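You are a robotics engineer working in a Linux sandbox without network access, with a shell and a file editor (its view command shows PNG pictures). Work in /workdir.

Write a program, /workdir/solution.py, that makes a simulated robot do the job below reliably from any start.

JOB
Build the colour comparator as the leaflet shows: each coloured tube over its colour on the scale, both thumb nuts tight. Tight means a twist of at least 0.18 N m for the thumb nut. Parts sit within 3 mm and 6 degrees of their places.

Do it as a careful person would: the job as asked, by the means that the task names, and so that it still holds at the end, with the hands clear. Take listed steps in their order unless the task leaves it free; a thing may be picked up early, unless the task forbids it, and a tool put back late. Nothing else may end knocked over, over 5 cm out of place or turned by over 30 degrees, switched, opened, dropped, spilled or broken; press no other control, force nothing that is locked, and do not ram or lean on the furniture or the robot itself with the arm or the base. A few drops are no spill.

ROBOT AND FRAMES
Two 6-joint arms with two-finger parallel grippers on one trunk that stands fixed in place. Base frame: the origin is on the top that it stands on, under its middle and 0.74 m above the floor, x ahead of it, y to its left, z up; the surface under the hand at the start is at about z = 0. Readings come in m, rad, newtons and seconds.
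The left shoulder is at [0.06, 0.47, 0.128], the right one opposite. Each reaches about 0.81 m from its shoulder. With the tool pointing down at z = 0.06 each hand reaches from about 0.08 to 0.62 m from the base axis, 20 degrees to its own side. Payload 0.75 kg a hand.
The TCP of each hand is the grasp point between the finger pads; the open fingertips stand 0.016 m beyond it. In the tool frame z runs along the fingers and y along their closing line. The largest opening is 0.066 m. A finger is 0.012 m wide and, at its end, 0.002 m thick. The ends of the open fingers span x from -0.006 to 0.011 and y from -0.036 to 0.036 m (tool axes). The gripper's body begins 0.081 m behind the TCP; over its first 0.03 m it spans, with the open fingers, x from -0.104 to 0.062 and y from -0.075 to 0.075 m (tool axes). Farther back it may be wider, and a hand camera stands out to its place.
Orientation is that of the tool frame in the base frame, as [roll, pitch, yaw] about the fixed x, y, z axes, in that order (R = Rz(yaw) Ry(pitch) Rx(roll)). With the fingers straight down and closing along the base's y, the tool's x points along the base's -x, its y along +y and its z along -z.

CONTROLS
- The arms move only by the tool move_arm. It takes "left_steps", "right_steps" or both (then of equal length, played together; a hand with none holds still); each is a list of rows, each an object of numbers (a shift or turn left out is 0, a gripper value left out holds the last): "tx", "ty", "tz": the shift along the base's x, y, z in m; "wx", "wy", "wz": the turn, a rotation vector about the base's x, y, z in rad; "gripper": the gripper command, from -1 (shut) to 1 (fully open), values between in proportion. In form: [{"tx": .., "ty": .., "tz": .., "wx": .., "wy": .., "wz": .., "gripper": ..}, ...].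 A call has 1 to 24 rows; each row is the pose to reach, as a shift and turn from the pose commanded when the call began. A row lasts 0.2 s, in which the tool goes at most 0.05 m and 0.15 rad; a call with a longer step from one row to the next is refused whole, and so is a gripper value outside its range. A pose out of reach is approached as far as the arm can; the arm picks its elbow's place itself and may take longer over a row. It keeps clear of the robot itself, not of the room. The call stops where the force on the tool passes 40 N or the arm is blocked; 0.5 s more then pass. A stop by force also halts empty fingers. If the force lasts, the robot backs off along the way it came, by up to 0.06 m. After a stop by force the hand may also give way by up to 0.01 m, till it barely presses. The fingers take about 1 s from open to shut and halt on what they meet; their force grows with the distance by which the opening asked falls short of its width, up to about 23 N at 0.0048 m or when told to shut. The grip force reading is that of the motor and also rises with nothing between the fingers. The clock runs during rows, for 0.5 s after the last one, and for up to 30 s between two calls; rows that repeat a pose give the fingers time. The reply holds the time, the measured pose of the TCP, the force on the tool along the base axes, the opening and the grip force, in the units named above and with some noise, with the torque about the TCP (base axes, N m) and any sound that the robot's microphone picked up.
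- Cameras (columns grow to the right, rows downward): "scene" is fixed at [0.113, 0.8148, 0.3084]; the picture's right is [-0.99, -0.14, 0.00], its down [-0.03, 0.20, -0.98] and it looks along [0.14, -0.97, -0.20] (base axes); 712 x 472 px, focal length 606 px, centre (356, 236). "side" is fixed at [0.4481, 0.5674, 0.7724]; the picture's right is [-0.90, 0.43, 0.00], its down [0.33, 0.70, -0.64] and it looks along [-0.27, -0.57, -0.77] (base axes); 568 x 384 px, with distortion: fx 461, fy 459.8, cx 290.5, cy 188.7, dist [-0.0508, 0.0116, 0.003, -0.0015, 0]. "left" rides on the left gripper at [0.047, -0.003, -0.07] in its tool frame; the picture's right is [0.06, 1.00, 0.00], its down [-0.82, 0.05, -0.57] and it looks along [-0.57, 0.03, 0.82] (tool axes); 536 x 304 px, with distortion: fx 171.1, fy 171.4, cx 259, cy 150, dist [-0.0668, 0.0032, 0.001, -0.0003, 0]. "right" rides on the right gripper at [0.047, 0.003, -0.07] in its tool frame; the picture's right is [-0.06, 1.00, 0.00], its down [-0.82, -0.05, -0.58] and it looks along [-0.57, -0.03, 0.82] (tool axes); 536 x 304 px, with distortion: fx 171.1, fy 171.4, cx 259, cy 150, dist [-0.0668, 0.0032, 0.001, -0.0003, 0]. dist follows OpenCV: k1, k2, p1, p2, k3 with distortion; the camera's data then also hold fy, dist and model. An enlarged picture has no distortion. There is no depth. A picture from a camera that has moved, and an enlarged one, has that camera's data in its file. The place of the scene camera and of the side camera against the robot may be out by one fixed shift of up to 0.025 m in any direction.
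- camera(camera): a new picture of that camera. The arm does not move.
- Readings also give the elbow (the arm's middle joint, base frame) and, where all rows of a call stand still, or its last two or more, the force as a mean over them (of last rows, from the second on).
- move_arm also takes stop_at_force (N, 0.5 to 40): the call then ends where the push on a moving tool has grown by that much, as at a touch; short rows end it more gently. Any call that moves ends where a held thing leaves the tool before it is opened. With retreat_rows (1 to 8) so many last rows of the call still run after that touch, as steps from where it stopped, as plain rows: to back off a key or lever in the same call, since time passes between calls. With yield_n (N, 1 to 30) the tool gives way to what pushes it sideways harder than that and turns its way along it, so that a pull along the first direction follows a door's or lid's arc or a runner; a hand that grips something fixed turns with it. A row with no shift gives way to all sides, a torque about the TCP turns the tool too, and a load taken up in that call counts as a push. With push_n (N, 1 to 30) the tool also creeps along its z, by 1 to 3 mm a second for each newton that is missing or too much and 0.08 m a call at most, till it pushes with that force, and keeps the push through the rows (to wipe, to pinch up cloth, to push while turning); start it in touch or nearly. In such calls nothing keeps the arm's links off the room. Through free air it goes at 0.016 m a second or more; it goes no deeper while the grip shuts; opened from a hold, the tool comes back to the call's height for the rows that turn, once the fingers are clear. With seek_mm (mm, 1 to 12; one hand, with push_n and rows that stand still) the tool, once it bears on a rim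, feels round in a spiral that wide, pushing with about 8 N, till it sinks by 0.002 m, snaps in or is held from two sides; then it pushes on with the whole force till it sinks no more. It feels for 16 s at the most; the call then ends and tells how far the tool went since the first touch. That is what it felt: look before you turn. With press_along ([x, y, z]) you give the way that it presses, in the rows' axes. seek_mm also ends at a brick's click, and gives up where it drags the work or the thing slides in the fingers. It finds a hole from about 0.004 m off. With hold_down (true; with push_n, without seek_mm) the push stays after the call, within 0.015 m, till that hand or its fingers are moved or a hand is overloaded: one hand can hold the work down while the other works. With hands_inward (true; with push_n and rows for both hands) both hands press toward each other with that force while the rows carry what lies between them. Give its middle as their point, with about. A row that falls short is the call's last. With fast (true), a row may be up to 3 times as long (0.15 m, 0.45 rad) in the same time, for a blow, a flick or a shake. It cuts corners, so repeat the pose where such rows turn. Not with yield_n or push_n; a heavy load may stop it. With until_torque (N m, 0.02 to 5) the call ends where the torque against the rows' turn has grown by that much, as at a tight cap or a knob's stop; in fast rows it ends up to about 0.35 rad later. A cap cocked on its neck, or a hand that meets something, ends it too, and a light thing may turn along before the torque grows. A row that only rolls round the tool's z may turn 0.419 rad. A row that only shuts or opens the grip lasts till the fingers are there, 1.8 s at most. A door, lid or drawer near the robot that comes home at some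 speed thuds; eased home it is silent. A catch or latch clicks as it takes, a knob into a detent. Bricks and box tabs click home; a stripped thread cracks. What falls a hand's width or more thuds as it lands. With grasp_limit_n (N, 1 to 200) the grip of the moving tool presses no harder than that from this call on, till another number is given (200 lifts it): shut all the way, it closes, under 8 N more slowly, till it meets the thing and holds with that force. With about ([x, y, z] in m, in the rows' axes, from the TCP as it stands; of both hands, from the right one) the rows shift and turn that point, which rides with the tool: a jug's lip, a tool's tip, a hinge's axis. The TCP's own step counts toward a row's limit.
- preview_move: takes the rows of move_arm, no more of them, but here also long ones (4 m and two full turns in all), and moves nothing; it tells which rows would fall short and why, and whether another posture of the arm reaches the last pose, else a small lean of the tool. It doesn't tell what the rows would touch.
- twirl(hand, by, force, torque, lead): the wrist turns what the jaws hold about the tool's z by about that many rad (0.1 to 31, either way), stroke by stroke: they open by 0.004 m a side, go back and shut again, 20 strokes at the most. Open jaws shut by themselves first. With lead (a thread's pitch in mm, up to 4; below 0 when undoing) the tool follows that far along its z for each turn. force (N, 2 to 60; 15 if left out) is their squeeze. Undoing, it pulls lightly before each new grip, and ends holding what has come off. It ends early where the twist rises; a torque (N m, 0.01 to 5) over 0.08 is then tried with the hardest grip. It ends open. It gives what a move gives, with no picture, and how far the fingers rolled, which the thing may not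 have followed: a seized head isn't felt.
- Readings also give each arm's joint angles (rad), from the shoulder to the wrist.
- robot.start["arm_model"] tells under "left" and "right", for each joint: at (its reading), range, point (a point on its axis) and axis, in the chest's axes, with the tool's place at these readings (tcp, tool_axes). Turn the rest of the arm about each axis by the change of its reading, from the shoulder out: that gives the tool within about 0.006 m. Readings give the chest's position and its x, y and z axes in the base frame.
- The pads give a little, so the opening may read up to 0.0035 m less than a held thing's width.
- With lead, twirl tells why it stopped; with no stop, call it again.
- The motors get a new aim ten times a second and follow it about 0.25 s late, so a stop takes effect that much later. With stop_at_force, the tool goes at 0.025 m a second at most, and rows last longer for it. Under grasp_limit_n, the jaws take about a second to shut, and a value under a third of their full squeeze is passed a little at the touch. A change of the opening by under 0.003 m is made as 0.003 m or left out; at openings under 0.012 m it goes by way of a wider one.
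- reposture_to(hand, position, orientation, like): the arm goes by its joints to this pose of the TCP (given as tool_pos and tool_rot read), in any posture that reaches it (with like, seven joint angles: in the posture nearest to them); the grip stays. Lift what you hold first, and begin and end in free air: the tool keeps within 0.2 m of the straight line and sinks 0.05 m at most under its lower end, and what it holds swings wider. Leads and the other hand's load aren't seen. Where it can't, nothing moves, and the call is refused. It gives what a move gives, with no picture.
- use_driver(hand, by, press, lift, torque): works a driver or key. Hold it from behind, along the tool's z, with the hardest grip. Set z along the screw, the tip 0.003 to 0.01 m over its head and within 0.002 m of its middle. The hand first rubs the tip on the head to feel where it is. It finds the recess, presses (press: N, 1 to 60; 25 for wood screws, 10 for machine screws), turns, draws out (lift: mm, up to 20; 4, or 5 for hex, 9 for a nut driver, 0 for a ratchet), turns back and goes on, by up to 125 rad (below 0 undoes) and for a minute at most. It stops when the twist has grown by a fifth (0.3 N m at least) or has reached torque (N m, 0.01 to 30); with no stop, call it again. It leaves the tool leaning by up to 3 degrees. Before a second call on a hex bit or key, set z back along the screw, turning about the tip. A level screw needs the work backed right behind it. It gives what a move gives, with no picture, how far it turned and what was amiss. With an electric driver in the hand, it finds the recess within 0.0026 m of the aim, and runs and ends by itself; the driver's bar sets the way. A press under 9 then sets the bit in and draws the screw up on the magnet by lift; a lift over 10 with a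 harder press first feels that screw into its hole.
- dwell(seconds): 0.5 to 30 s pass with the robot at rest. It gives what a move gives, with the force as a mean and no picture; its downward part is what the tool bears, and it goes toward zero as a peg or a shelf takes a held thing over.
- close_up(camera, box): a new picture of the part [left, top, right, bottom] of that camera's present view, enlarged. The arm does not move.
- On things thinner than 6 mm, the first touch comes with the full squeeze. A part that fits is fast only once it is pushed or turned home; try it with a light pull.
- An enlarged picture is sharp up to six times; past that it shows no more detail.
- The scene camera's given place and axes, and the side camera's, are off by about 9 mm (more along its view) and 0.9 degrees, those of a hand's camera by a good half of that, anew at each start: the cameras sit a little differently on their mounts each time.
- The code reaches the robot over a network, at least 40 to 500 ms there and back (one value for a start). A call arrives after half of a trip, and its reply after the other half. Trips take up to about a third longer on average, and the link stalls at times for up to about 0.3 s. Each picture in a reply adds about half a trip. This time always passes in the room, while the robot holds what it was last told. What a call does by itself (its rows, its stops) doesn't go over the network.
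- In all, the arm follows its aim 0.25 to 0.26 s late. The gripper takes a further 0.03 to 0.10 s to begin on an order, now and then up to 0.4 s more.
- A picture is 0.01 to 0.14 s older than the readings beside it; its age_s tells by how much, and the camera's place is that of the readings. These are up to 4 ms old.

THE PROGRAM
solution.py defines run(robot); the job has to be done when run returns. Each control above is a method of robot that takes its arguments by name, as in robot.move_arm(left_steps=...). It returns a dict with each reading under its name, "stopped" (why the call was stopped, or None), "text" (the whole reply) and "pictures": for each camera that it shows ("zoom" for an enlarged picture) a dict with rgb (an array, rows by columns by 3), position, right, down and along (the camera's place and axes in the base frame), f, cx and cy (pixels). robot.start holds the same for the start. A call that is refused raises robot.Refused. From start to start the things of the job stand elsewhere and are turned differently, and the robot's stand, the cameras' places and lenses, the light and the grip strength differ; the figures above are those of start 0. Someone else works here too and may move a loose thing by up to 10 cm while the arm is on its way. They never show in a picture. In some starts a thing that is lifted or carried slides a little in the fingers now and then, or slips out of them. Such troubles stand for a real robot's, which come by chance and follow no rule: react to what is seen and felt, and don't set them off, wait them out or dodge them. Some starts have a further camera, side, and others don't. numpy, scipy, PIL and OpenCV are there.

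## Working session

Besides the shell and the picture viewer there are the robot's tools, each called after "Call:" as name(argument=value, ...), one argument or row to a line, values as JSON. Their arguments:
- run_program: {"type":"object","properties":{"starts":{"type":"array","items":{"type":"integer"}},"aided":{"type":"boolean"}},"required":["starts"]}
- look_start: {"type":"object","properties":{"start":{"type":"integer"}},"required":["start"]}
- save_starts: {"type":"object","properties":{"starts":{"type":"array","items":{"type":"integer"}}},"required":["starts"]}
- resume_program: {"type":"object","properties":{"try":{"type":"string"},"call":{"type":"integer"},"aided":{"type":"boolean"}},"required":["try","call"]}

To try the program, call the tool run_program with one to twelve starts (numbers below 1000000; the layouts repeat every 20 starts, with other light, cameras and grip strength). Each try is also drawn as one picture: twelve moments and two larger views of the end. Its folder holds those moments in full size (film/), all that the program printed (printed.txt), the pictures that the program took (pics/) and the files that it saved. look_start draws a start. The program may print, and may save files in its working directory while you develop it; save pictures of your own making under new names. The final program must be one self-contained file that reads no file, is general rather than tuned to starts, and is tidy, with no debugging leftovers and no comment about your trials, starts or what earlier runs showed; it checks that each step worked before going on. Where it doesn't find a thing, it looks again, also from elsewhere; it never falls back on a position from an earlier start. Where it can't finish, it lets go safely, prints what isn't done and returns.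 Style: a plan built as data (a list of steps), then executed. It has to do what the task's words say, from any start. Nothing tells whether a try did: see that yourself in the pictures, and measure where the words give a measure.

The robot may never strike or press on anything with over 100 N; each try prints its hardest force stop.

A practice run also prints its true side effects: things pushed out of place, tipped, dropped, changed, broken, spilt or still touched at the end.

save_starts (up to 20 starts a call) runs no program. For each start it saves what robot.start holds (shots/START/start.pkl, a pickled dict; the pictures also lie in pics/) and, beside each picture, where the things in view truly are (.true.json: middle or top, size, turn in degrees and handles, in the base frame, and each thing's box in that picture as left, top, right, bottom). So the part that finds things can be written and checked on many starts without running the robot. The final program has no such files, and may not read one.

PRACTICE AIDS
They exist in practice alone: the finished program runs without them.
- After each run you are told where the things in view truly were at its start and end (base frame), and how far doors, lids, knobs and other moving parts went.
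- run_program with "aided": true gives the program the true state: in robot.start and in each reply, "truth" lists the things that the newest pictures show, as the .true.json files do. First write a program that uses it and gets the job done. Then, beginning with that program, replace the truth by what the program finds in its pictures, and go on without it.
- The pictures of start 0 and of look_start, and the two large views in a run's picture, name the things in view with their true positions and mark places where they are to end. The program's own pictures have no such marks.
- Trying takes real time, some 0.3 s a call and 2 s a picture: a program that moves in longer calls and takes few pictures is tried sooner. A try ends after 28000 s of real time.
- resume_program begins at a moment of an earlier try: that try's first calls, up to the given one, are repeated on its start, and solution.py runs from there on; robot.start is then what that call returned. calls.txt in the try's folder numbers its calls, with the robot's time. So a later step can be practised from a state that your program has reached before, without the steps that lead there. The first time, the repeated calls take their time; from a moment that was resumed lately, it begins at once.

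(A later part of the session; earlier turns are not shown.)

```bash
cd /workdir && ls && wc -l src/*.py dev/*.py && cat src/a_geometry.py src/b_things.py
```

```text
build.py
dev
grid.py
lay.py
mont.py
old
pics
runs
shots
sol.py
solution.py
src
start0
sub.py
t1.py
t2.py
t3.py
t4.py
t5.py
v
  184 src/a_geometry.py
  147 src/b_things.py
   99 src/c_filter.py
  214 src/d_arm.py
  163 src/e_vision.py
  204 src/f_scene.py
   39 dev/aided.py
   36 dev/bundle.py
   32 dev/fake.py
   90 dev/hooks.py
    4 dev/replay.py
   19 dev/servo.py
   44 dev/x1.py
 1275 total
import cv2
import numpy as np
from scipy.spatial import ConvexHull

MM = 1e-3
DEG = np.pi / 180


# ---------------------------------------------------------------- poses

def pose(rotation=None, position=(0, 0, 0)):
    """Homogeneous transform(s) from rotation matrices and positions."""
    rotation = np.eye(3) if rotation is None else np.asarray(rotation)
    position = np.asarray(position, float)
    lead = np.broadcast_shapes(rotation.shape[:-2], position.shape[:-1])
    out = np.zeros(lead + (4, 4))
    out[..., :3, :3], out[..., :3, 3], out[..., 3, 3] = rotation, position, 1
    return out


def turn(axis, angle):
    """Rotation matrices about the coordinate axis 0, 1 or 2."""
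    angle = np.asarray(angle, float)
    a, b = (axis + 1) % 3, (axis + 2) % 3
    out = np.zeros(angle.shape + (3, 3))
    out[..., axis, axis] = 1
    out[..., a, a] = out[..., b, b] = np.cos(angle)
    out[..., b, a], out[..., a, b] = np.sin(angle), -np.sin(angle)
    return out


def shift(x=0.0, y=0.0, z=0.0):
    return pose(position=np.stack(np.broadcast_arrays(x, y, z), -1))


def on_table(x, y, yaw):
    return pose(turn(2, yaw), (x, y, 0))


def inv(transform):
    back = np.swapaxes(transform[..., :3, :3], -1, -2)
    return pose(back, -(back @ transform[..., :3, 3:])[..., 0])


def apply(transform, points):
    points = np.asarray(points, float)
    if points.ndim == 1:
        return transform[..., :3, :3] @ points + transform[..., :3, 3]
    return points @ np.swapaxes(transform[..., :3, :3], -1, -2) + transform[..., None, :3, 3]


def rotation_vector(rotation):
    sine = (rotation - rotation.T)[[2, 0, 1], [1, 2, 0]] / 2
    if np.trace(rotation) > 2.9:
        return sine * (1 + sine @ sine / 6)
    return cv2.Rodrigues(np.ascontiguousarray(rotation))[0].ravel()


def from_twist(twist):
    return pose(cv2.Rodrigues(np.array(twist[3:], float))[0], twist[:3])


def to_twist(transform):
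    return np.r_[transform[:3, 3], rotation_vector(transform[:3, :3])]


def adjoint(transform):
    rotation = transform[:3, :3]
    out = np.zeros((6, 6))
    out[:3, :3] = out[3:, 3:] = rotation
    out[:3, 3:] = np.cross(transform[:3, 3], rotation.T).T
    return out


def wrap(angle):
    return (angle + np.pi) % (2 * np.pi) - np.pi


def heading(transform):
    return np.arctan2(transform[1, 0], transform[0, 0])


def lean(transform):
    """Angle between the z axis of a pose and the vertical."""
    return np.arccos(np.clip(transform[2, 2], -1, 1))


def pointing(yaw, tilt):
    """Tool rotation with the fingers swung by tilt from straight down toward the heading yaw."""
    return turn(2, yaw) @ turn(1, np.pi - np.asarray(tilt, float))


def grid(*axes):
    return [values.ravel() for values in np.meshgrid(*axes, indexing="ij")]


# ---------------------------------------------------------------- shapes

class Shape:
    """A rigid thing, given in mm: edges that cameras see and convex solids that hide and obstruct."""

    def __init__(self):
        self.points, self.tangents = np.zeros((0, 3)), np.zeros((0, 3))
        self.drums, self.solids = [], []
        self.skin, self.corners = np.zeros((0, 3)), np.zeros((0, 3))
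        self.low = self.high = self.centre = self.radius = None

    def _add_edge(self, points, tangents):
        self.points = np.vstack([self.points, points * MM])
        self.tangents = np.vstack([self.tangents, tangents])

    def line(self, start, end, count):
        start, way = np.array(start, float), np.subtract(end, start)
        along = 0.05 + 0.9 * (np.arange(count) + 0.5) / count
        self._add_edge(start + along[:, None] * way, np.tile(way / np.linalg.norm(way), (count, 1)))

    def rectangle(self, xs, ys, z, counts):
        for y in ys:
            self.line((xs[0], y, z), (xs[1], y, z), counts[0])
        for x in xs:
            self.line((x, ys[0], z), (x, ys[1], z), counts[1])

    def ring(self, x, y, z, radius, count=24):
        angle = np.arange(count) * 2 * np.pi / count
        cos, sin = np.cos(angle), np.sin(angle)
        self._add_edge(np.c_[x + radius * cos, y + radius * sin, z + 0 * angle], np.c_[-sin, cos, 0 * angle])

    def drum(self, x, y, zs, radius, count):
        """The two outlines of an upright cylinder."""
        heights = zs[0] + (zs[1] - zs[0]) * (np.arange(count) + 0.5) / count
        self.drums.append((np.array([x, y]) * MM, radius * MM, heights * MM))

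    def hull(self, corners, spacing=None):
        """Add a convex solid; with spacing, also skin points for when it moves among obstacles."""
        corners = np.array(corners, float) * MM
        hull = ConvexHull(corners)
        self.solids.append(np.unique(hull.equations.round(6), axis=0))
        self.corners = np.vstack([self.corners, corners])
        self.low, self.high = self.corners.min(0), self.corners.max(0)
        self.centre, self.radius = (self.low + self.high) / 2, np.linalg.norm(self.high - self.low) / 2
        if spacing:
            skin = []
            for a, b, c in corners[hull.simplices]:
                parts = int(max(np.linalg.norm([a - b, b - c, c - a], axis=1)) / (0.5 * spacing * MM)) + 1
                u, v = (w / parts for w in grid(np.arange(parts + 1), np.arange(parts + 1)))
                skin.append((a + u[:, None] * (b - a) + v[:, None] * (c - a))[u + v <= 1.0001])
            skin = np.vstack([corners] + skin)
            first = np.unique(np.floor(skin / (spacing * MM)), axis=0, return_index=True)[1]
            self.skin = np.vstack([self.skin, corners, skin[first]])

    def box(self, xs, ys, zs, spacing=None):
        self.hull(np.transpose(grid(xs, ys, zs)), spacing)

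    def post(self, x, y, zs, radius, spacing=None):
        angle, z = grid(np.arange(12) * np.pi / 6, zs)
        self.hull(np.c_[x + radius * np.cos(angle), y + radius * np.sin(angle), z], spacing)

    def edges(self, eye):
        """Edge points and their tangents as seen from eye."""
        points, tangents = [self.points], [self.tangents]
        for centre, radius, heights in self.drums:
            way = eye[:2] - centre
            half = np.arccos(min(1, radius / (np.linalg.norm(way) + 1e-9)))
            for angle in np.arctan2(way[1], way[0]) + np.array([-half, half]):
                rim = centre + radius * np.array([np.cos(angle), np.sin(angle)])
                points.append(np.c_[np.tile(rim, (len(heights), 1)), heights])
                tangents.append(np.tile([0, 0, 1.0], (len(heights), 1)))
        return np.vstack(points), np.vstack(tangents)

    def hides(self, eye, points, grow):
        """Which points lie behind a solid, grown by so much, as seen from eye."""
        hidden = np.zeros(len(points), bool)
        for planes in self.solids:
            outside = points @ planes[:, :3].T + planes[:, 3] - grow
            rate = planes[:, :3] @ eye + planes[:, 3] - grow - outside
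            rate[np.abs(rate) < 1e-12] = 1e-12
            crossing = -outside / rate
            enter = np.where(rate < 0, crossing, 0).max(1).clip(0)
            hidden |= enter < np.where(rate > 0, crossing, 1).min(1).clip(max=1)
        return hidden

    def distance(self, points):
        """A lower bound of each point's distance from the solids; negative inside."""
        return np.min([(points @ planes[:, :3].T + planes[:, 3]).max(1) for planes in self.solids], 0)


# ---------------------------------------------------------------- the kit and the hands
# Origins lie under the middle of each thing. The block's x runs along its scale, its y toward the screen.

ROW_Y, FLOOR_Z, DECK_Z, POST_Z, STUD_Z, STUD_X = -2, 22, 56, 92, 114.5, 134
SCALE = {"red": -108, "orange": -84, "yellow": -60, "green": -36, "teal": -12, "blue": 12, "purple": 36}
CELL_X = (69, 99)
SLOT_Y = 12.5
RACK_HOLES = [(x, y) for y in (-60, 0, 60) for x in (-50, 0, 50)]
RACK_FLOOR_Z = 5
TUBE_LENGTH, CELL_LENGTH = 70, 118
SCREEN_HEIGHT, BAR_HEIGHT, NUT_HEIGHT = 50, 8, 15


def block_shape():
    shape = Shape()
    for z in (1.5, 6):
        shape.rectangle((-150, 150), (-38, 38), z, (50, 14))
    shape.box((-150, 150), (-38, 38), (0, 6))
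    shape.box((-146, 146), (-14, 10), (0, DECK_Z))
    shape.box((-146, 146), (-14, 19), (0, FLOOR_Z))
    shape.line((-146, -14, DECK_Z), (146, -14, DECK_Z), 50)
    shape.line((-104, 10, DECK_Z), (104, 10, DECK_Z), 40)
    for side in (-1, 1):
        outline = [(146, -14, 10), (146, 19, 12), (104, 19, 3), (104, 15, 6), (116, 15, 4), (116, 10, 0)]
        for (x0, y0, count), (x1, y1, _) in zip(outline, outline[1:]):
            shape.line((side * x0, y0, DECK_Z), (side * x1, y1, DECK_Z), count)
        shape.box((side * 104, side * 146), (15, 19), (0, DECK_Z))
        shape.box((side * 116, side * 146), (0, 19), (0, DECK_Z))
        for y in (-14, 19):
            shape.line((side * 146, y, 6), (side * 146, y, DECK_Z), 12)
        x = side * STUD_X
        for radius, zs, count in ((7, (DECK_Z, POST_Z), 12), (3, (POST_Z, STUD_Z - 1), 8)):
            shape.drum(x, ROW_Y, zs, radius, count)
        shape.post(x, ROW_Y, (0, POST_Z), 7)
        shape.post(x, ROW_Y, (0, STUD_Z), 3)
        shape.ring(x, ROW_Y, POST_Z, 7)
        shape.ring(x, ROW_Y, DECK_Z, 7)
    for x in (*SCALE.values(), *CELL_X):
        shape.rectangle((x - 8.8, x + 8.8), (ROW_Y - 8.8, ROW_Y + 8.8), DECK_Z, (6, 6))
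    return shape


def rack_shape():
    shape = Shape()
    for z in (1.5, 27):
        shape.rectangle((-75, 75), (-82, 82), z, (30, 30))
    for x, y in zip(*grid((-75, 75), (-82, 82))):
        shape.line((x, y, 2), (x, y, 27), 6)
    for x, y in RACK_HOLES:
        shape.ring(x, y, 27, 9, 16)
    shape.box((-75, 75), (-82, 82), (0, 27))
    return shape


def tube_shape(length):
    shape = Shape()
    for z, radius in ((1, 7.9), (length - 12, 7.9), (length - 1, 7.9), (length, 6.9)):
        shape.ring(0, 0, z, radius, 32)
    shape.drum(0, 0, (2, length - 1), 7.9, 20)
    shape.post(0, 0, (0, length - 0.8), 8.1, 7)
    return shape


def screen_shape():
    shape = Shape()
    for z in (0, SCREEN_HEIGHT):
        shape.rectangle((-115, 115), (-1.5, 1.5), z, (50, 2))
    for x, y in zip(*grid((-115, 115), (-1.5, 1.5))):
        shape.line((x, y, 0), (x, y, SCREEN_HEIGHT), 16)
    shape.box((-115, 115), (-1.5, 1.5), (0, SCREEN_HEIGHT), 10)
    return shape


def bar_shape():
    shape = Shape()
    for z in (0, BAR_HEIGHT):
        shape.rectangle((-147, 147), (-15, 15), z, (50, 12))
    for x, radius in ((-STUD_X, 3.6), (STUD_X, 3.6), (CELL_X[0], 9.2), (CELL_X[1], 9.2)):
        shape.ring(x, 0, BAR_HEIGHT, radius)
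    shape.box((-147, 147), (-15, 15), (0, BAR_HEIGHT), 10)
    return shape


def rest_shape():
    """The plate under bar and screen, in the axes of the bar as it lies there."""
    shape = Shape()
    shape.rectangle((-100, 100), (-20, 65), 4, (40, 16))
    shape.box((-100, 100), (-20, 65), (0, 4))
    return shape


def nut_shape():
    shape = Shape()
    for z in (5, NUT_HEIGHT):
        shape.ring(0, 0, z, 13, 40)
    shape.ring(0, 0, NUT_HEIGHT, 3, 12)
    shape.drum(0, 0, (5, NUT_HEIGHT), 13, 5)
    shape.post(0, 0, (5, NUT_HEIGHT), 13, 7)
    shape.post(0, 0, (0, 5), 8.5, 7)
    return shape


def finger_shape(side):
    """One finger in tool axes, with its pad at y = 0."""
    shape = Shape()
    tip_front, tip_back = (9.03, side * 0.24, 16.3), (-0.99, side * -0.05, 15.27)
    shape.line(tip_front, tip_back, 8)
    shape.line(tip_front, (16.34, side * 18.49, -22), 24)
    shape.line(tip_back, (-24.17, side * 6.49, -48), 36)
    sections = [(16, (-1, 9), (0, 2)), (-22, (-15, 17), (3, 18.5)), (-45, (-25, 29), (6, 25)), (-75, (-20, 24), (3, 26))]
    for lower, upper, spacing in zip(sections, sections[1:], (4, 9, 14)):
        shape.hull([(x, side * y, z) for z, xs, ys in (lower, upper) for x in xs for y in ys], spacing)
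    return shape


def palm_shape():
    """Rail, plate, hand camera, motor, large camera housing and wrist, in tool axes."""
    shape = Shape()
    for xs, half, zs in (((-20, 22), 75, (-100, -75)), ((-32, 34), 40, (-105, -97)), ((20, 64), 12, (-104, -76)),
                         ((-35, 16), 25, (-138, -95)), ((-112, -35), 25, (-145, -103)), ((-35, 35), 35, (-225, -138))):
        shape.box(xs, (-half, half), zs, 16)
    return shape


def link_shape(length, half):
    shape = Shape()
    shape.box((-half, half), (-half, half), (-half, length + 20), 30)
    return shape


def stand_shape(shoulders):
    """The feet of both arms and the pole between them, in the base frame."""
    shape = Shape()
    for x, y, z in np.array(shoulders) / MM:
        shape.post(x, y, (0, z + 35), 65)
        shape.post(x, y, (0, 25), 100)
    shape.post(0, 0, (0, 95), 52)
    shape.box((-200, 25), (-30, 30), (0, 800))
    return shape


def leaflet_shape():
    shape = Shape()
    shape.hull([(x, y, z) for x in (-210, 210) for y, z in ((-97, 0), (97, 0), (40, 265), (97, 265))])
    return shape
```

```bash
cd /workdir && cat src/c_filter.py src/d_arm.py
```

```text
# ---------------------------------------------------------------- estimation

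class Filter:
    """One Kalman filter over the errors of the arms and cameras and the poses of all things."""

    def __init__(self):
        self.state, self.cov = np.zeros(0), np.zeros((0, 0))

    def reserve(self, sigmas):
        first = len(self.state)
        self.state = np.r_[self.state, np.zeros(len(sigmas))]
        self.cov = np.pad(self.cov, (0, len(sigmas)))
        slots = slice(first, len(self.state))
        self.blur(slots, sigmas)
        return slots

    def blur(self, slots, sigmas, keep=1.0):
        """Keep only a share of what is known about these states, and add noise."""
        self.state[slots] *= keep
        self.cov[slots, :] *= keep
        self.cov[:, slots] *= keep
        self.cov[slots, slots] += np.diag(np.square(sigmas))

    def predict(self, observer, frames):
        """Poses of the frames in the observer's axes, and their Jacobian."""
        eye, eye_jacobian = observer.locate()
        poses, jacobians = [], []
        for frame in frames:
            place, jacobian = frame.locate()
            poses.append(inv(eye) @ place)
            jacobians.append(jacobian - adjoint(inv(poses[-1])) @ eye_jacobian)
        return poses, np.vstack(jacobians)

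    def update(self, observer, frames, seen, info, pull, noise):
        """Fuse relative poses whose cost about seen is  twist' info twist / 2 - pull' twist."""
        prior = self.state.copy()
        for _ in range(3):
            poses, jacobian = self.predict(observer, frames)
            gap = np.concatenate([to_twist(inv(a) @ b) for a, b in zip(poses, seen)])
            spread = jacobian @ self.cov @ jacobian.T + np.diag(np.square(noise))
            gain = self.cov @ jacobian.T @ np.linalg.inv(np.eye(len(gap)) + info @ spread)
            self.state = prior + gain @ (pull + info @ (gap + jacobian @ (self.state - prior)))
        self.cov -= gain @ info @ jacobian @ self.cov
        self.cov = (self.cov + self.cov.T) / 2


def spread_of(shifts, turns):
    """Six standard deviations from mm and degrees, each one number or three."""
    return np.r_[np.broadcast_to(shifts, 3) * MM, np.broadcast_to(turns, 3) * DEG]


class Frame:
    """An estimated pose that rides on its parent, or stands in the base frame."""

    def __init__(self, estimator, parent, local, sigmas=None, shape=None, name=""):
        self.filter, self.parent, self.local, self.shape, self.name = estimator, parent, local, shape, name
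        self.slots = None if sigmas is None else estimator.reserve(sigmas)

    def relative(self):
        return self.local if self.slots is None else self.local @ from_twist(self.filter.state[self.slots])

    def pose(self):
        return self.relative() if self.parent is None else self.parent.pose() @ self.relative()

    def position(self, point=(0, 0, 0)):
        return apply(self.pose(), np.array(point) * MM)

    def locate(self):
        place, jacobian = self.relative(), np.zeros((6, len(self.filter.state)))
        if self.parent is not None:
            above, jacobian = self.parent.locate()
            place, jacobian = above @ place, adjoint(inv(place)) @ jacobian
        if self.slots is not None:
            jacobian[:, self.slots] += np.eye(6)
        return place, jacobian

    def blur(self, sigmas):
        self.local, self.filter.state[self.slots] = self.relative(), 0
        self.filter.blur(self.slots, sigmas)

    def put(self, parent, local, sigmas):
        """Forget the pose and begin anew."""
        self.parent, self.local = parent, local
        self.filter.blur(self.slots, sigmas, keep=0)

    def attach(self, parent):
        """Ride on another frame from now on, with all that is known so far."""
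        estimator = self.filter
        (self.local,), jacobian = estimator.predict(parent, [self])
        change = np.eye(len(estimator.state))
        change[self.slots] = jacobian
        estimator.cov = change @ estimator.cov @ change.T
        estimator.state[self.slots] = 0
        self.parent = parent

    def rides_on(self, other):
        return self is other or self.parent is not None and self.parent.rides_on(other)


# ---------------------------------------------------------------- arms

JOINTS = [0, 1, 3, 4, 5, 6]
FULL_GAP = 66 * MM


class Kinematics:
    """Closed-form kinematics of one arm; its joint angles are signed so that both arms are alike."""

    MASSES = ((1, 0.8, 0.7), (2, 0.32, 0.5), (2, 0.41, 0.85), (4, 0.12, 0.35), (5, 0.6, 0.5))

    def __init__(self, model, chest):
        points = np.array(model["point"])[JOINTS] + chest
        side = np.sign(model["axis"][0][2])
        self.signs = np.array([side, 1, 1, side, 1, side])
        self.limits = np.array(model["range"])[JOINTS]
        angles = np.array(model["at"])[JOINTS] * self.signs
        self.shoulder = points[1]
        upper = turn(2, -angles[0]) @ (points[2] - points[1])
        self.upper, self.crank = np.linalg.norm(upper), np.arctan2(upper[0], upper[2]) - angles[1]
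        self.forearm = np.linalg.norm(points[4] - points[2])
        self.hand = np.linalg.norm(np.array(model["tcp"]) + chest - points[4])

    def links(self, q):
        """Poses of the upper arm, the forearm and the tool."""
        q = np.moveaxis(q, -1, 0)
        upper = pose(turn(2, q[0]) @ turn(1, q[1] + self.crank), self.shoulder)
        forearm = upper @ pose(turn(1, q[2] - self.crank), (0, 0, self.upper))
        wrist = pose(turn(2, q[3]) @ turn(1, q[4]) @ turn(2, q[5]), (0, 0, self.forearm))
        return upper, forearm, forearm @ wrist @ shift(z=self.hand)

    def forward(self, q):
        return self.links(q)[2]

    def inverse(self, tool):
        """Joint angles for tool poses, and how much room is left to the ends of reach and range (rad)."""
        wrist = tool[..., :3, 3] - self.hand * tool[..., :3, 2] - self.shoulder
        out, span = np.hypot(wrist[..., 0], wrist[..., 1]), np.linalg.norm(wrist, axis=-1)
        cosine = (span ** 2 - self.upper ** 2 - self.forearm ** 2) / (2 * self.upper * self.forearm)
        bend = np.arccos(np.clip(cosine, -1, 1))
        waist = np.arctan2(wrist[..., 1], wrist[..., 0])
        slope = np.arctan2(out, wrist[..., 2]) - np.arctan2(self.forearm * np.sin(bend),
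                                                           self.upper + self.forearm * np.cos(bend))
        rest = turn(1, -slope - bend) @ turn(2, -waist) @ tool[..., :3, :3]
        q = np.stack([waist, slope - self.crank, bend + self.crank,
                      np.arctan2(rest[..., 1, 2], rest[..., 0, 2]), np.arccos(np.clip(rest[..., 2, 2], -1, 1)),
                      np.arctan2(rest[..., 2, 1], -rest[..., 2, 0])], -1)
        room = np.minimum(q - self.limits[:, 0], self.limits[:, 1] - q).min(-1)
        return q, np.min([room, bend - 0.12, q[..., 4] - 0.3, 1.9 - np.abs(q[..., 3]), out * 5 - 0.4], 0)

    def axes(self, q):
        """The tool pose, and a point and the direction of each joint's axis."""
        upper, forearm, tool = self.links(q)
        wrist = apply(forearm, (0, 0, self.forearm))
        pitch = forearm[:3, :3] @ turn(2, q[3])[:, 1]
        return (tool, np.array([self.shoulder, self.shoulder, forearm[:3, 3], wrist, wrist, wrist]),
                np.array([(0, 0, 1), upper[:3, 1], upper[:3, 1], forearm[:3, 2], pitch, tool[:3, 2]]))

    def jacobian(self, q):
        """Twist of the tool, in its own axes, for a turn of each joint."""
        tool, points, axes = self.axes(q)
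        return np.vstack([(np.cross(axes, tool[:3, 3] - points) @ tool[:3, :3]).T, (axes @ tool[:3, :3]).T])

    def gravity(self, q):
        """Torque of the arm's weight about each joint."""
        tool, points, axes = self.axes(q)
        spans = {1: points[1:3], 2: points[2:4], 4: (points[4], tool[:3, 3]), 5: (points[4], apply(tool, (-0.024, 0, 0)))}
        torque = np.zeros(6)
        for joint, mass, share in self.MASSES:
            centre = spans[joint][0] + share * (spans[joint][1] - spans[joint][0])
            arm, axis = centre - points[:joint + 1], axes[:joint + 1]
            torque[:joint + 1] += 9.81 * mass * (axis[:, 1] * arm[:, 0] - axis[:, 0] * arm[:, 1])
        return torque


class Arm(Frame):
    """An arm: as a frame it is the true tool pose, estimated from the joint readings and their errors."""

    SAG = 2.4e-3
    FRICTION = np.array([2, 13, 9, 3, 6, 5]) * 1e-3
    WANDER = np.array([0.8, 1.5, 1.5, 2, 2.5, 2]) * 1e-3

    def __init__(self, robot, estimator, name):
        start = robot.start
        foot = Frame(estimator, None, np.eye(4), spread_of(0.5, (0.15, 0.15, 0.05)))
        super().__init__(estimator, foot, np.eye(4), shape=palm_shape(), name=name)
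        self.robot = robot
        self.kin = Kinematics(start["arm_model"][name], np.round(start["chest position"], 3))
        self.offsets = estimator.reserve(np.array([10, 12, 12, 20, 40, 40]) * 1e-3)
        self.give = estimator.reserve(np.array([0, 2, 4, 10, 12, 5]) * 1e-3)
        self.wander = estimator.reserve(self.WANDER)
        self.fingers = [Frame(estimator, self, np.eye(4), shape=finger_shape(side), name="finger") for side in (-1, 1)]
        self.limbs = [Frame(estimator, None, np.eye(4), shape=link_shape(300, 35), name="limb") for _ in range(2)]
        self.q = self.load = self.gap = self.squeeze = self.held = None
        self.read(start)
        mount = inv(self.kin.forward(self.q)) @ camera_pose(start["pictures"][name])
        self.camera = Frame(estimator, self, mount, spread_of((4, 4, 7), 0.45))
        self.aim = self.q - self.SAG * self.load
        self.trail = np.array([self.FRICTION, -self.FRICTION])

    def errors(self, load):
        state = self.filter.state
        return state[self.offsets] + state[self.give] * load + state[self.wander]

    def joints(self):
        return self.q + self.errors(self.load)

    def relative(self):
        return self.kin.forward(self.joints())

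    def locate(self):
        place, jacobian = super().locate()
        joints = self.kin.jacobian(self.joints())
        jacobian[:, self.offsets] = jacobian[:, self.wander] = joints
        jacobian[:, self.give] = joints * self.load
        return place, jacobian

    def read(self, reply):
        roll, pitch, yaw = reply[self.name + "_tool_rot"]
        self.stand_at(pose(turn(2, yaw) @ turn(1, pitch) @ turn(0, roll), reply[self.name + "_tool_pos"]))
        self.gap, self.squeeze = reply[self.name + "_finger_gap"], reply[self.name + "_grasp_force"]
        for side, finger in zip((-1, 1), self.fingers):
            finger.local = shift(y=side * self.gap / 2)

    def stand_at(self, reading):
        q = self.kin.inverse(reading)[0]
        if self.q is not None:
            keep = np.exp(-np.linalg.norm(q - self.q) / 0.6)
            self.filter.blur(self.wander, self.WANDER * np.sqrt(1 - keep ** 2), keep)
        self.q, self.load = q, self.kin.gravity(q)
        for limb, place in zip(self.limbs, self.kin.links(q)):
            limb.local = place

    def solve(self, tools):
        """True joint angles for true tool poses, with the room left."""
        return self.kin.inverse(inv(self.parent.pose()) @ tools)

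    def aims_for(self, tools):
        """Joint commands that bring the true tool along these poses, despite sag and friction."""
        aims, goals, at = [], [], self.q
        trail = self.q - self.aim - self.SAG * self.load
        for q in self.solve(tools)[0]:
            load = self.kin.gravity(q)
            goal = q - self.errors(load)
            moves = np.abs(goal - at) > 1e-3
            trail = np.where(moves, np.where(goal > at, self.trail[1], self.trail[0]), trail)
            at = np.where(moves, goal, at)
            aims.append(at - self.SAG * load - trail)
            goals.append(at)
        return np.array(aims), np.array(goals)

    def send(self, aims, gap=None, **options):
        """One move_arm call through these joint commands."""
        begin, rows = self.kin.forward(self.aim), []
        for tool in self.kin.forward(aims):
            step = np.r_[tool[:3, 3] - begin[:3, 3], rotation_vector(tool[:3, :3] @ begin[:3, :3].T)]
            rows.append(dict(zip(("tx", "ty", "tz", "wx", "wy", "wz"), step.tolist())))
            if gap is not None:
                rows[-1]["gripper"] = float(np.clip(2 * gap / FULL_GAP - 1, -1, 1))
        reply = self.robot.move_arm(**{self.name + "_steps": rows}, **options)
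        self.aim = aims[-1]
        self.read(reply)
        return reply

    def follow(self, tools, speed=0.2, rest=0, free=True):
        """Move along true tool poses, easing in and out. In free air, learn how the joints trail."""
        aims, goals = self.aims_for(np.reshape(tools, (-1, 4, 4)))
        aims, goals = np.vstack([self.aim, aims]), np.vstack([self.q, goals])
        places = self.kin.forward(aims)
        steps = [max(np.linalg.norm(twist[:3]), 0.3 * np.linalg.norm(twist[3:]), 0.25 * np.abs(change).max(), 1e-6)
                 for twist, change in zip(map(to_twist, inv(places[:-1]) @ places[1:]), np.diff(aims, axis=0))]
        way = np.r_[0, np.cumsum(steps)]
        count = int(way[-1] / (0.2 * speed)) + 1
        pace = np.minimum(np.minimum(np.arange(count + 2) + 1.5, np.arange(count + 2)[::-1] + 0.7) / 3, 1)
        pace = pace if count > 2 else np.ones(count)
        marks = np.r_[np.cumsum(pace) / pace.sum(), np.ones(rest)] * way[-1]
        rows = np.transpose([np.interp(marks, way, column) for column in aims.T])
        for first in range(0, len(rows), 24):
            reply = self.send(rows[first:first + 24])
            if reply["stopped"]:
                self.take_up_slack()
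                raise Trouble(f"the {self.name} arm was stopped: {reply['stopped']}")
        if free:
            self.learn_trail(goals)

    def learn_trail(self, goals):
        trail = self.q - self.aim - self.SAG * self.load
        for joint, column in enumerate(goals.T):
            earlier = column[np.abs(column - column[-1]) > 4e-3]
            if len(earlier):
                forward = int(column[-1] > earlier[-1])
                self.trail[forward, joint] += 0.35 * np.clip(trail[joint] - self.trail[forward, joint], -0.01, 0.01)

    def take_up_slack(self):
        """After a call that chose its own end, take the command to lie where the arm rests."""
        self.aim = self.q - self.SAG * self.load

    def synchronise(self):
        """In free air, give the present pose as an absolute command, so that the command is known again."""
        self.take_up_slack()
        tool = self.kin.forward(self.aim)
        angles = [np.arctan2(tool[2, 1], tool[2, 2]), -np.arcsin(tool[2, 0]), heading(tool)]
        like = np.insert(self.q * self.kin.signs, 2, 0)
        self.read(self.robot.reposture_to(hand=self.name, position=tool[:3, 3].tolist(),
                                          orientation=[float(a) for a in angles], like=like.tolist()))

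    def grip(self, gap, **options):
        self.send(np.tile(self.aim, (2, 1)), gap, **options)


class Trouble(Exception):
    """A step did not work out as planned."""
```

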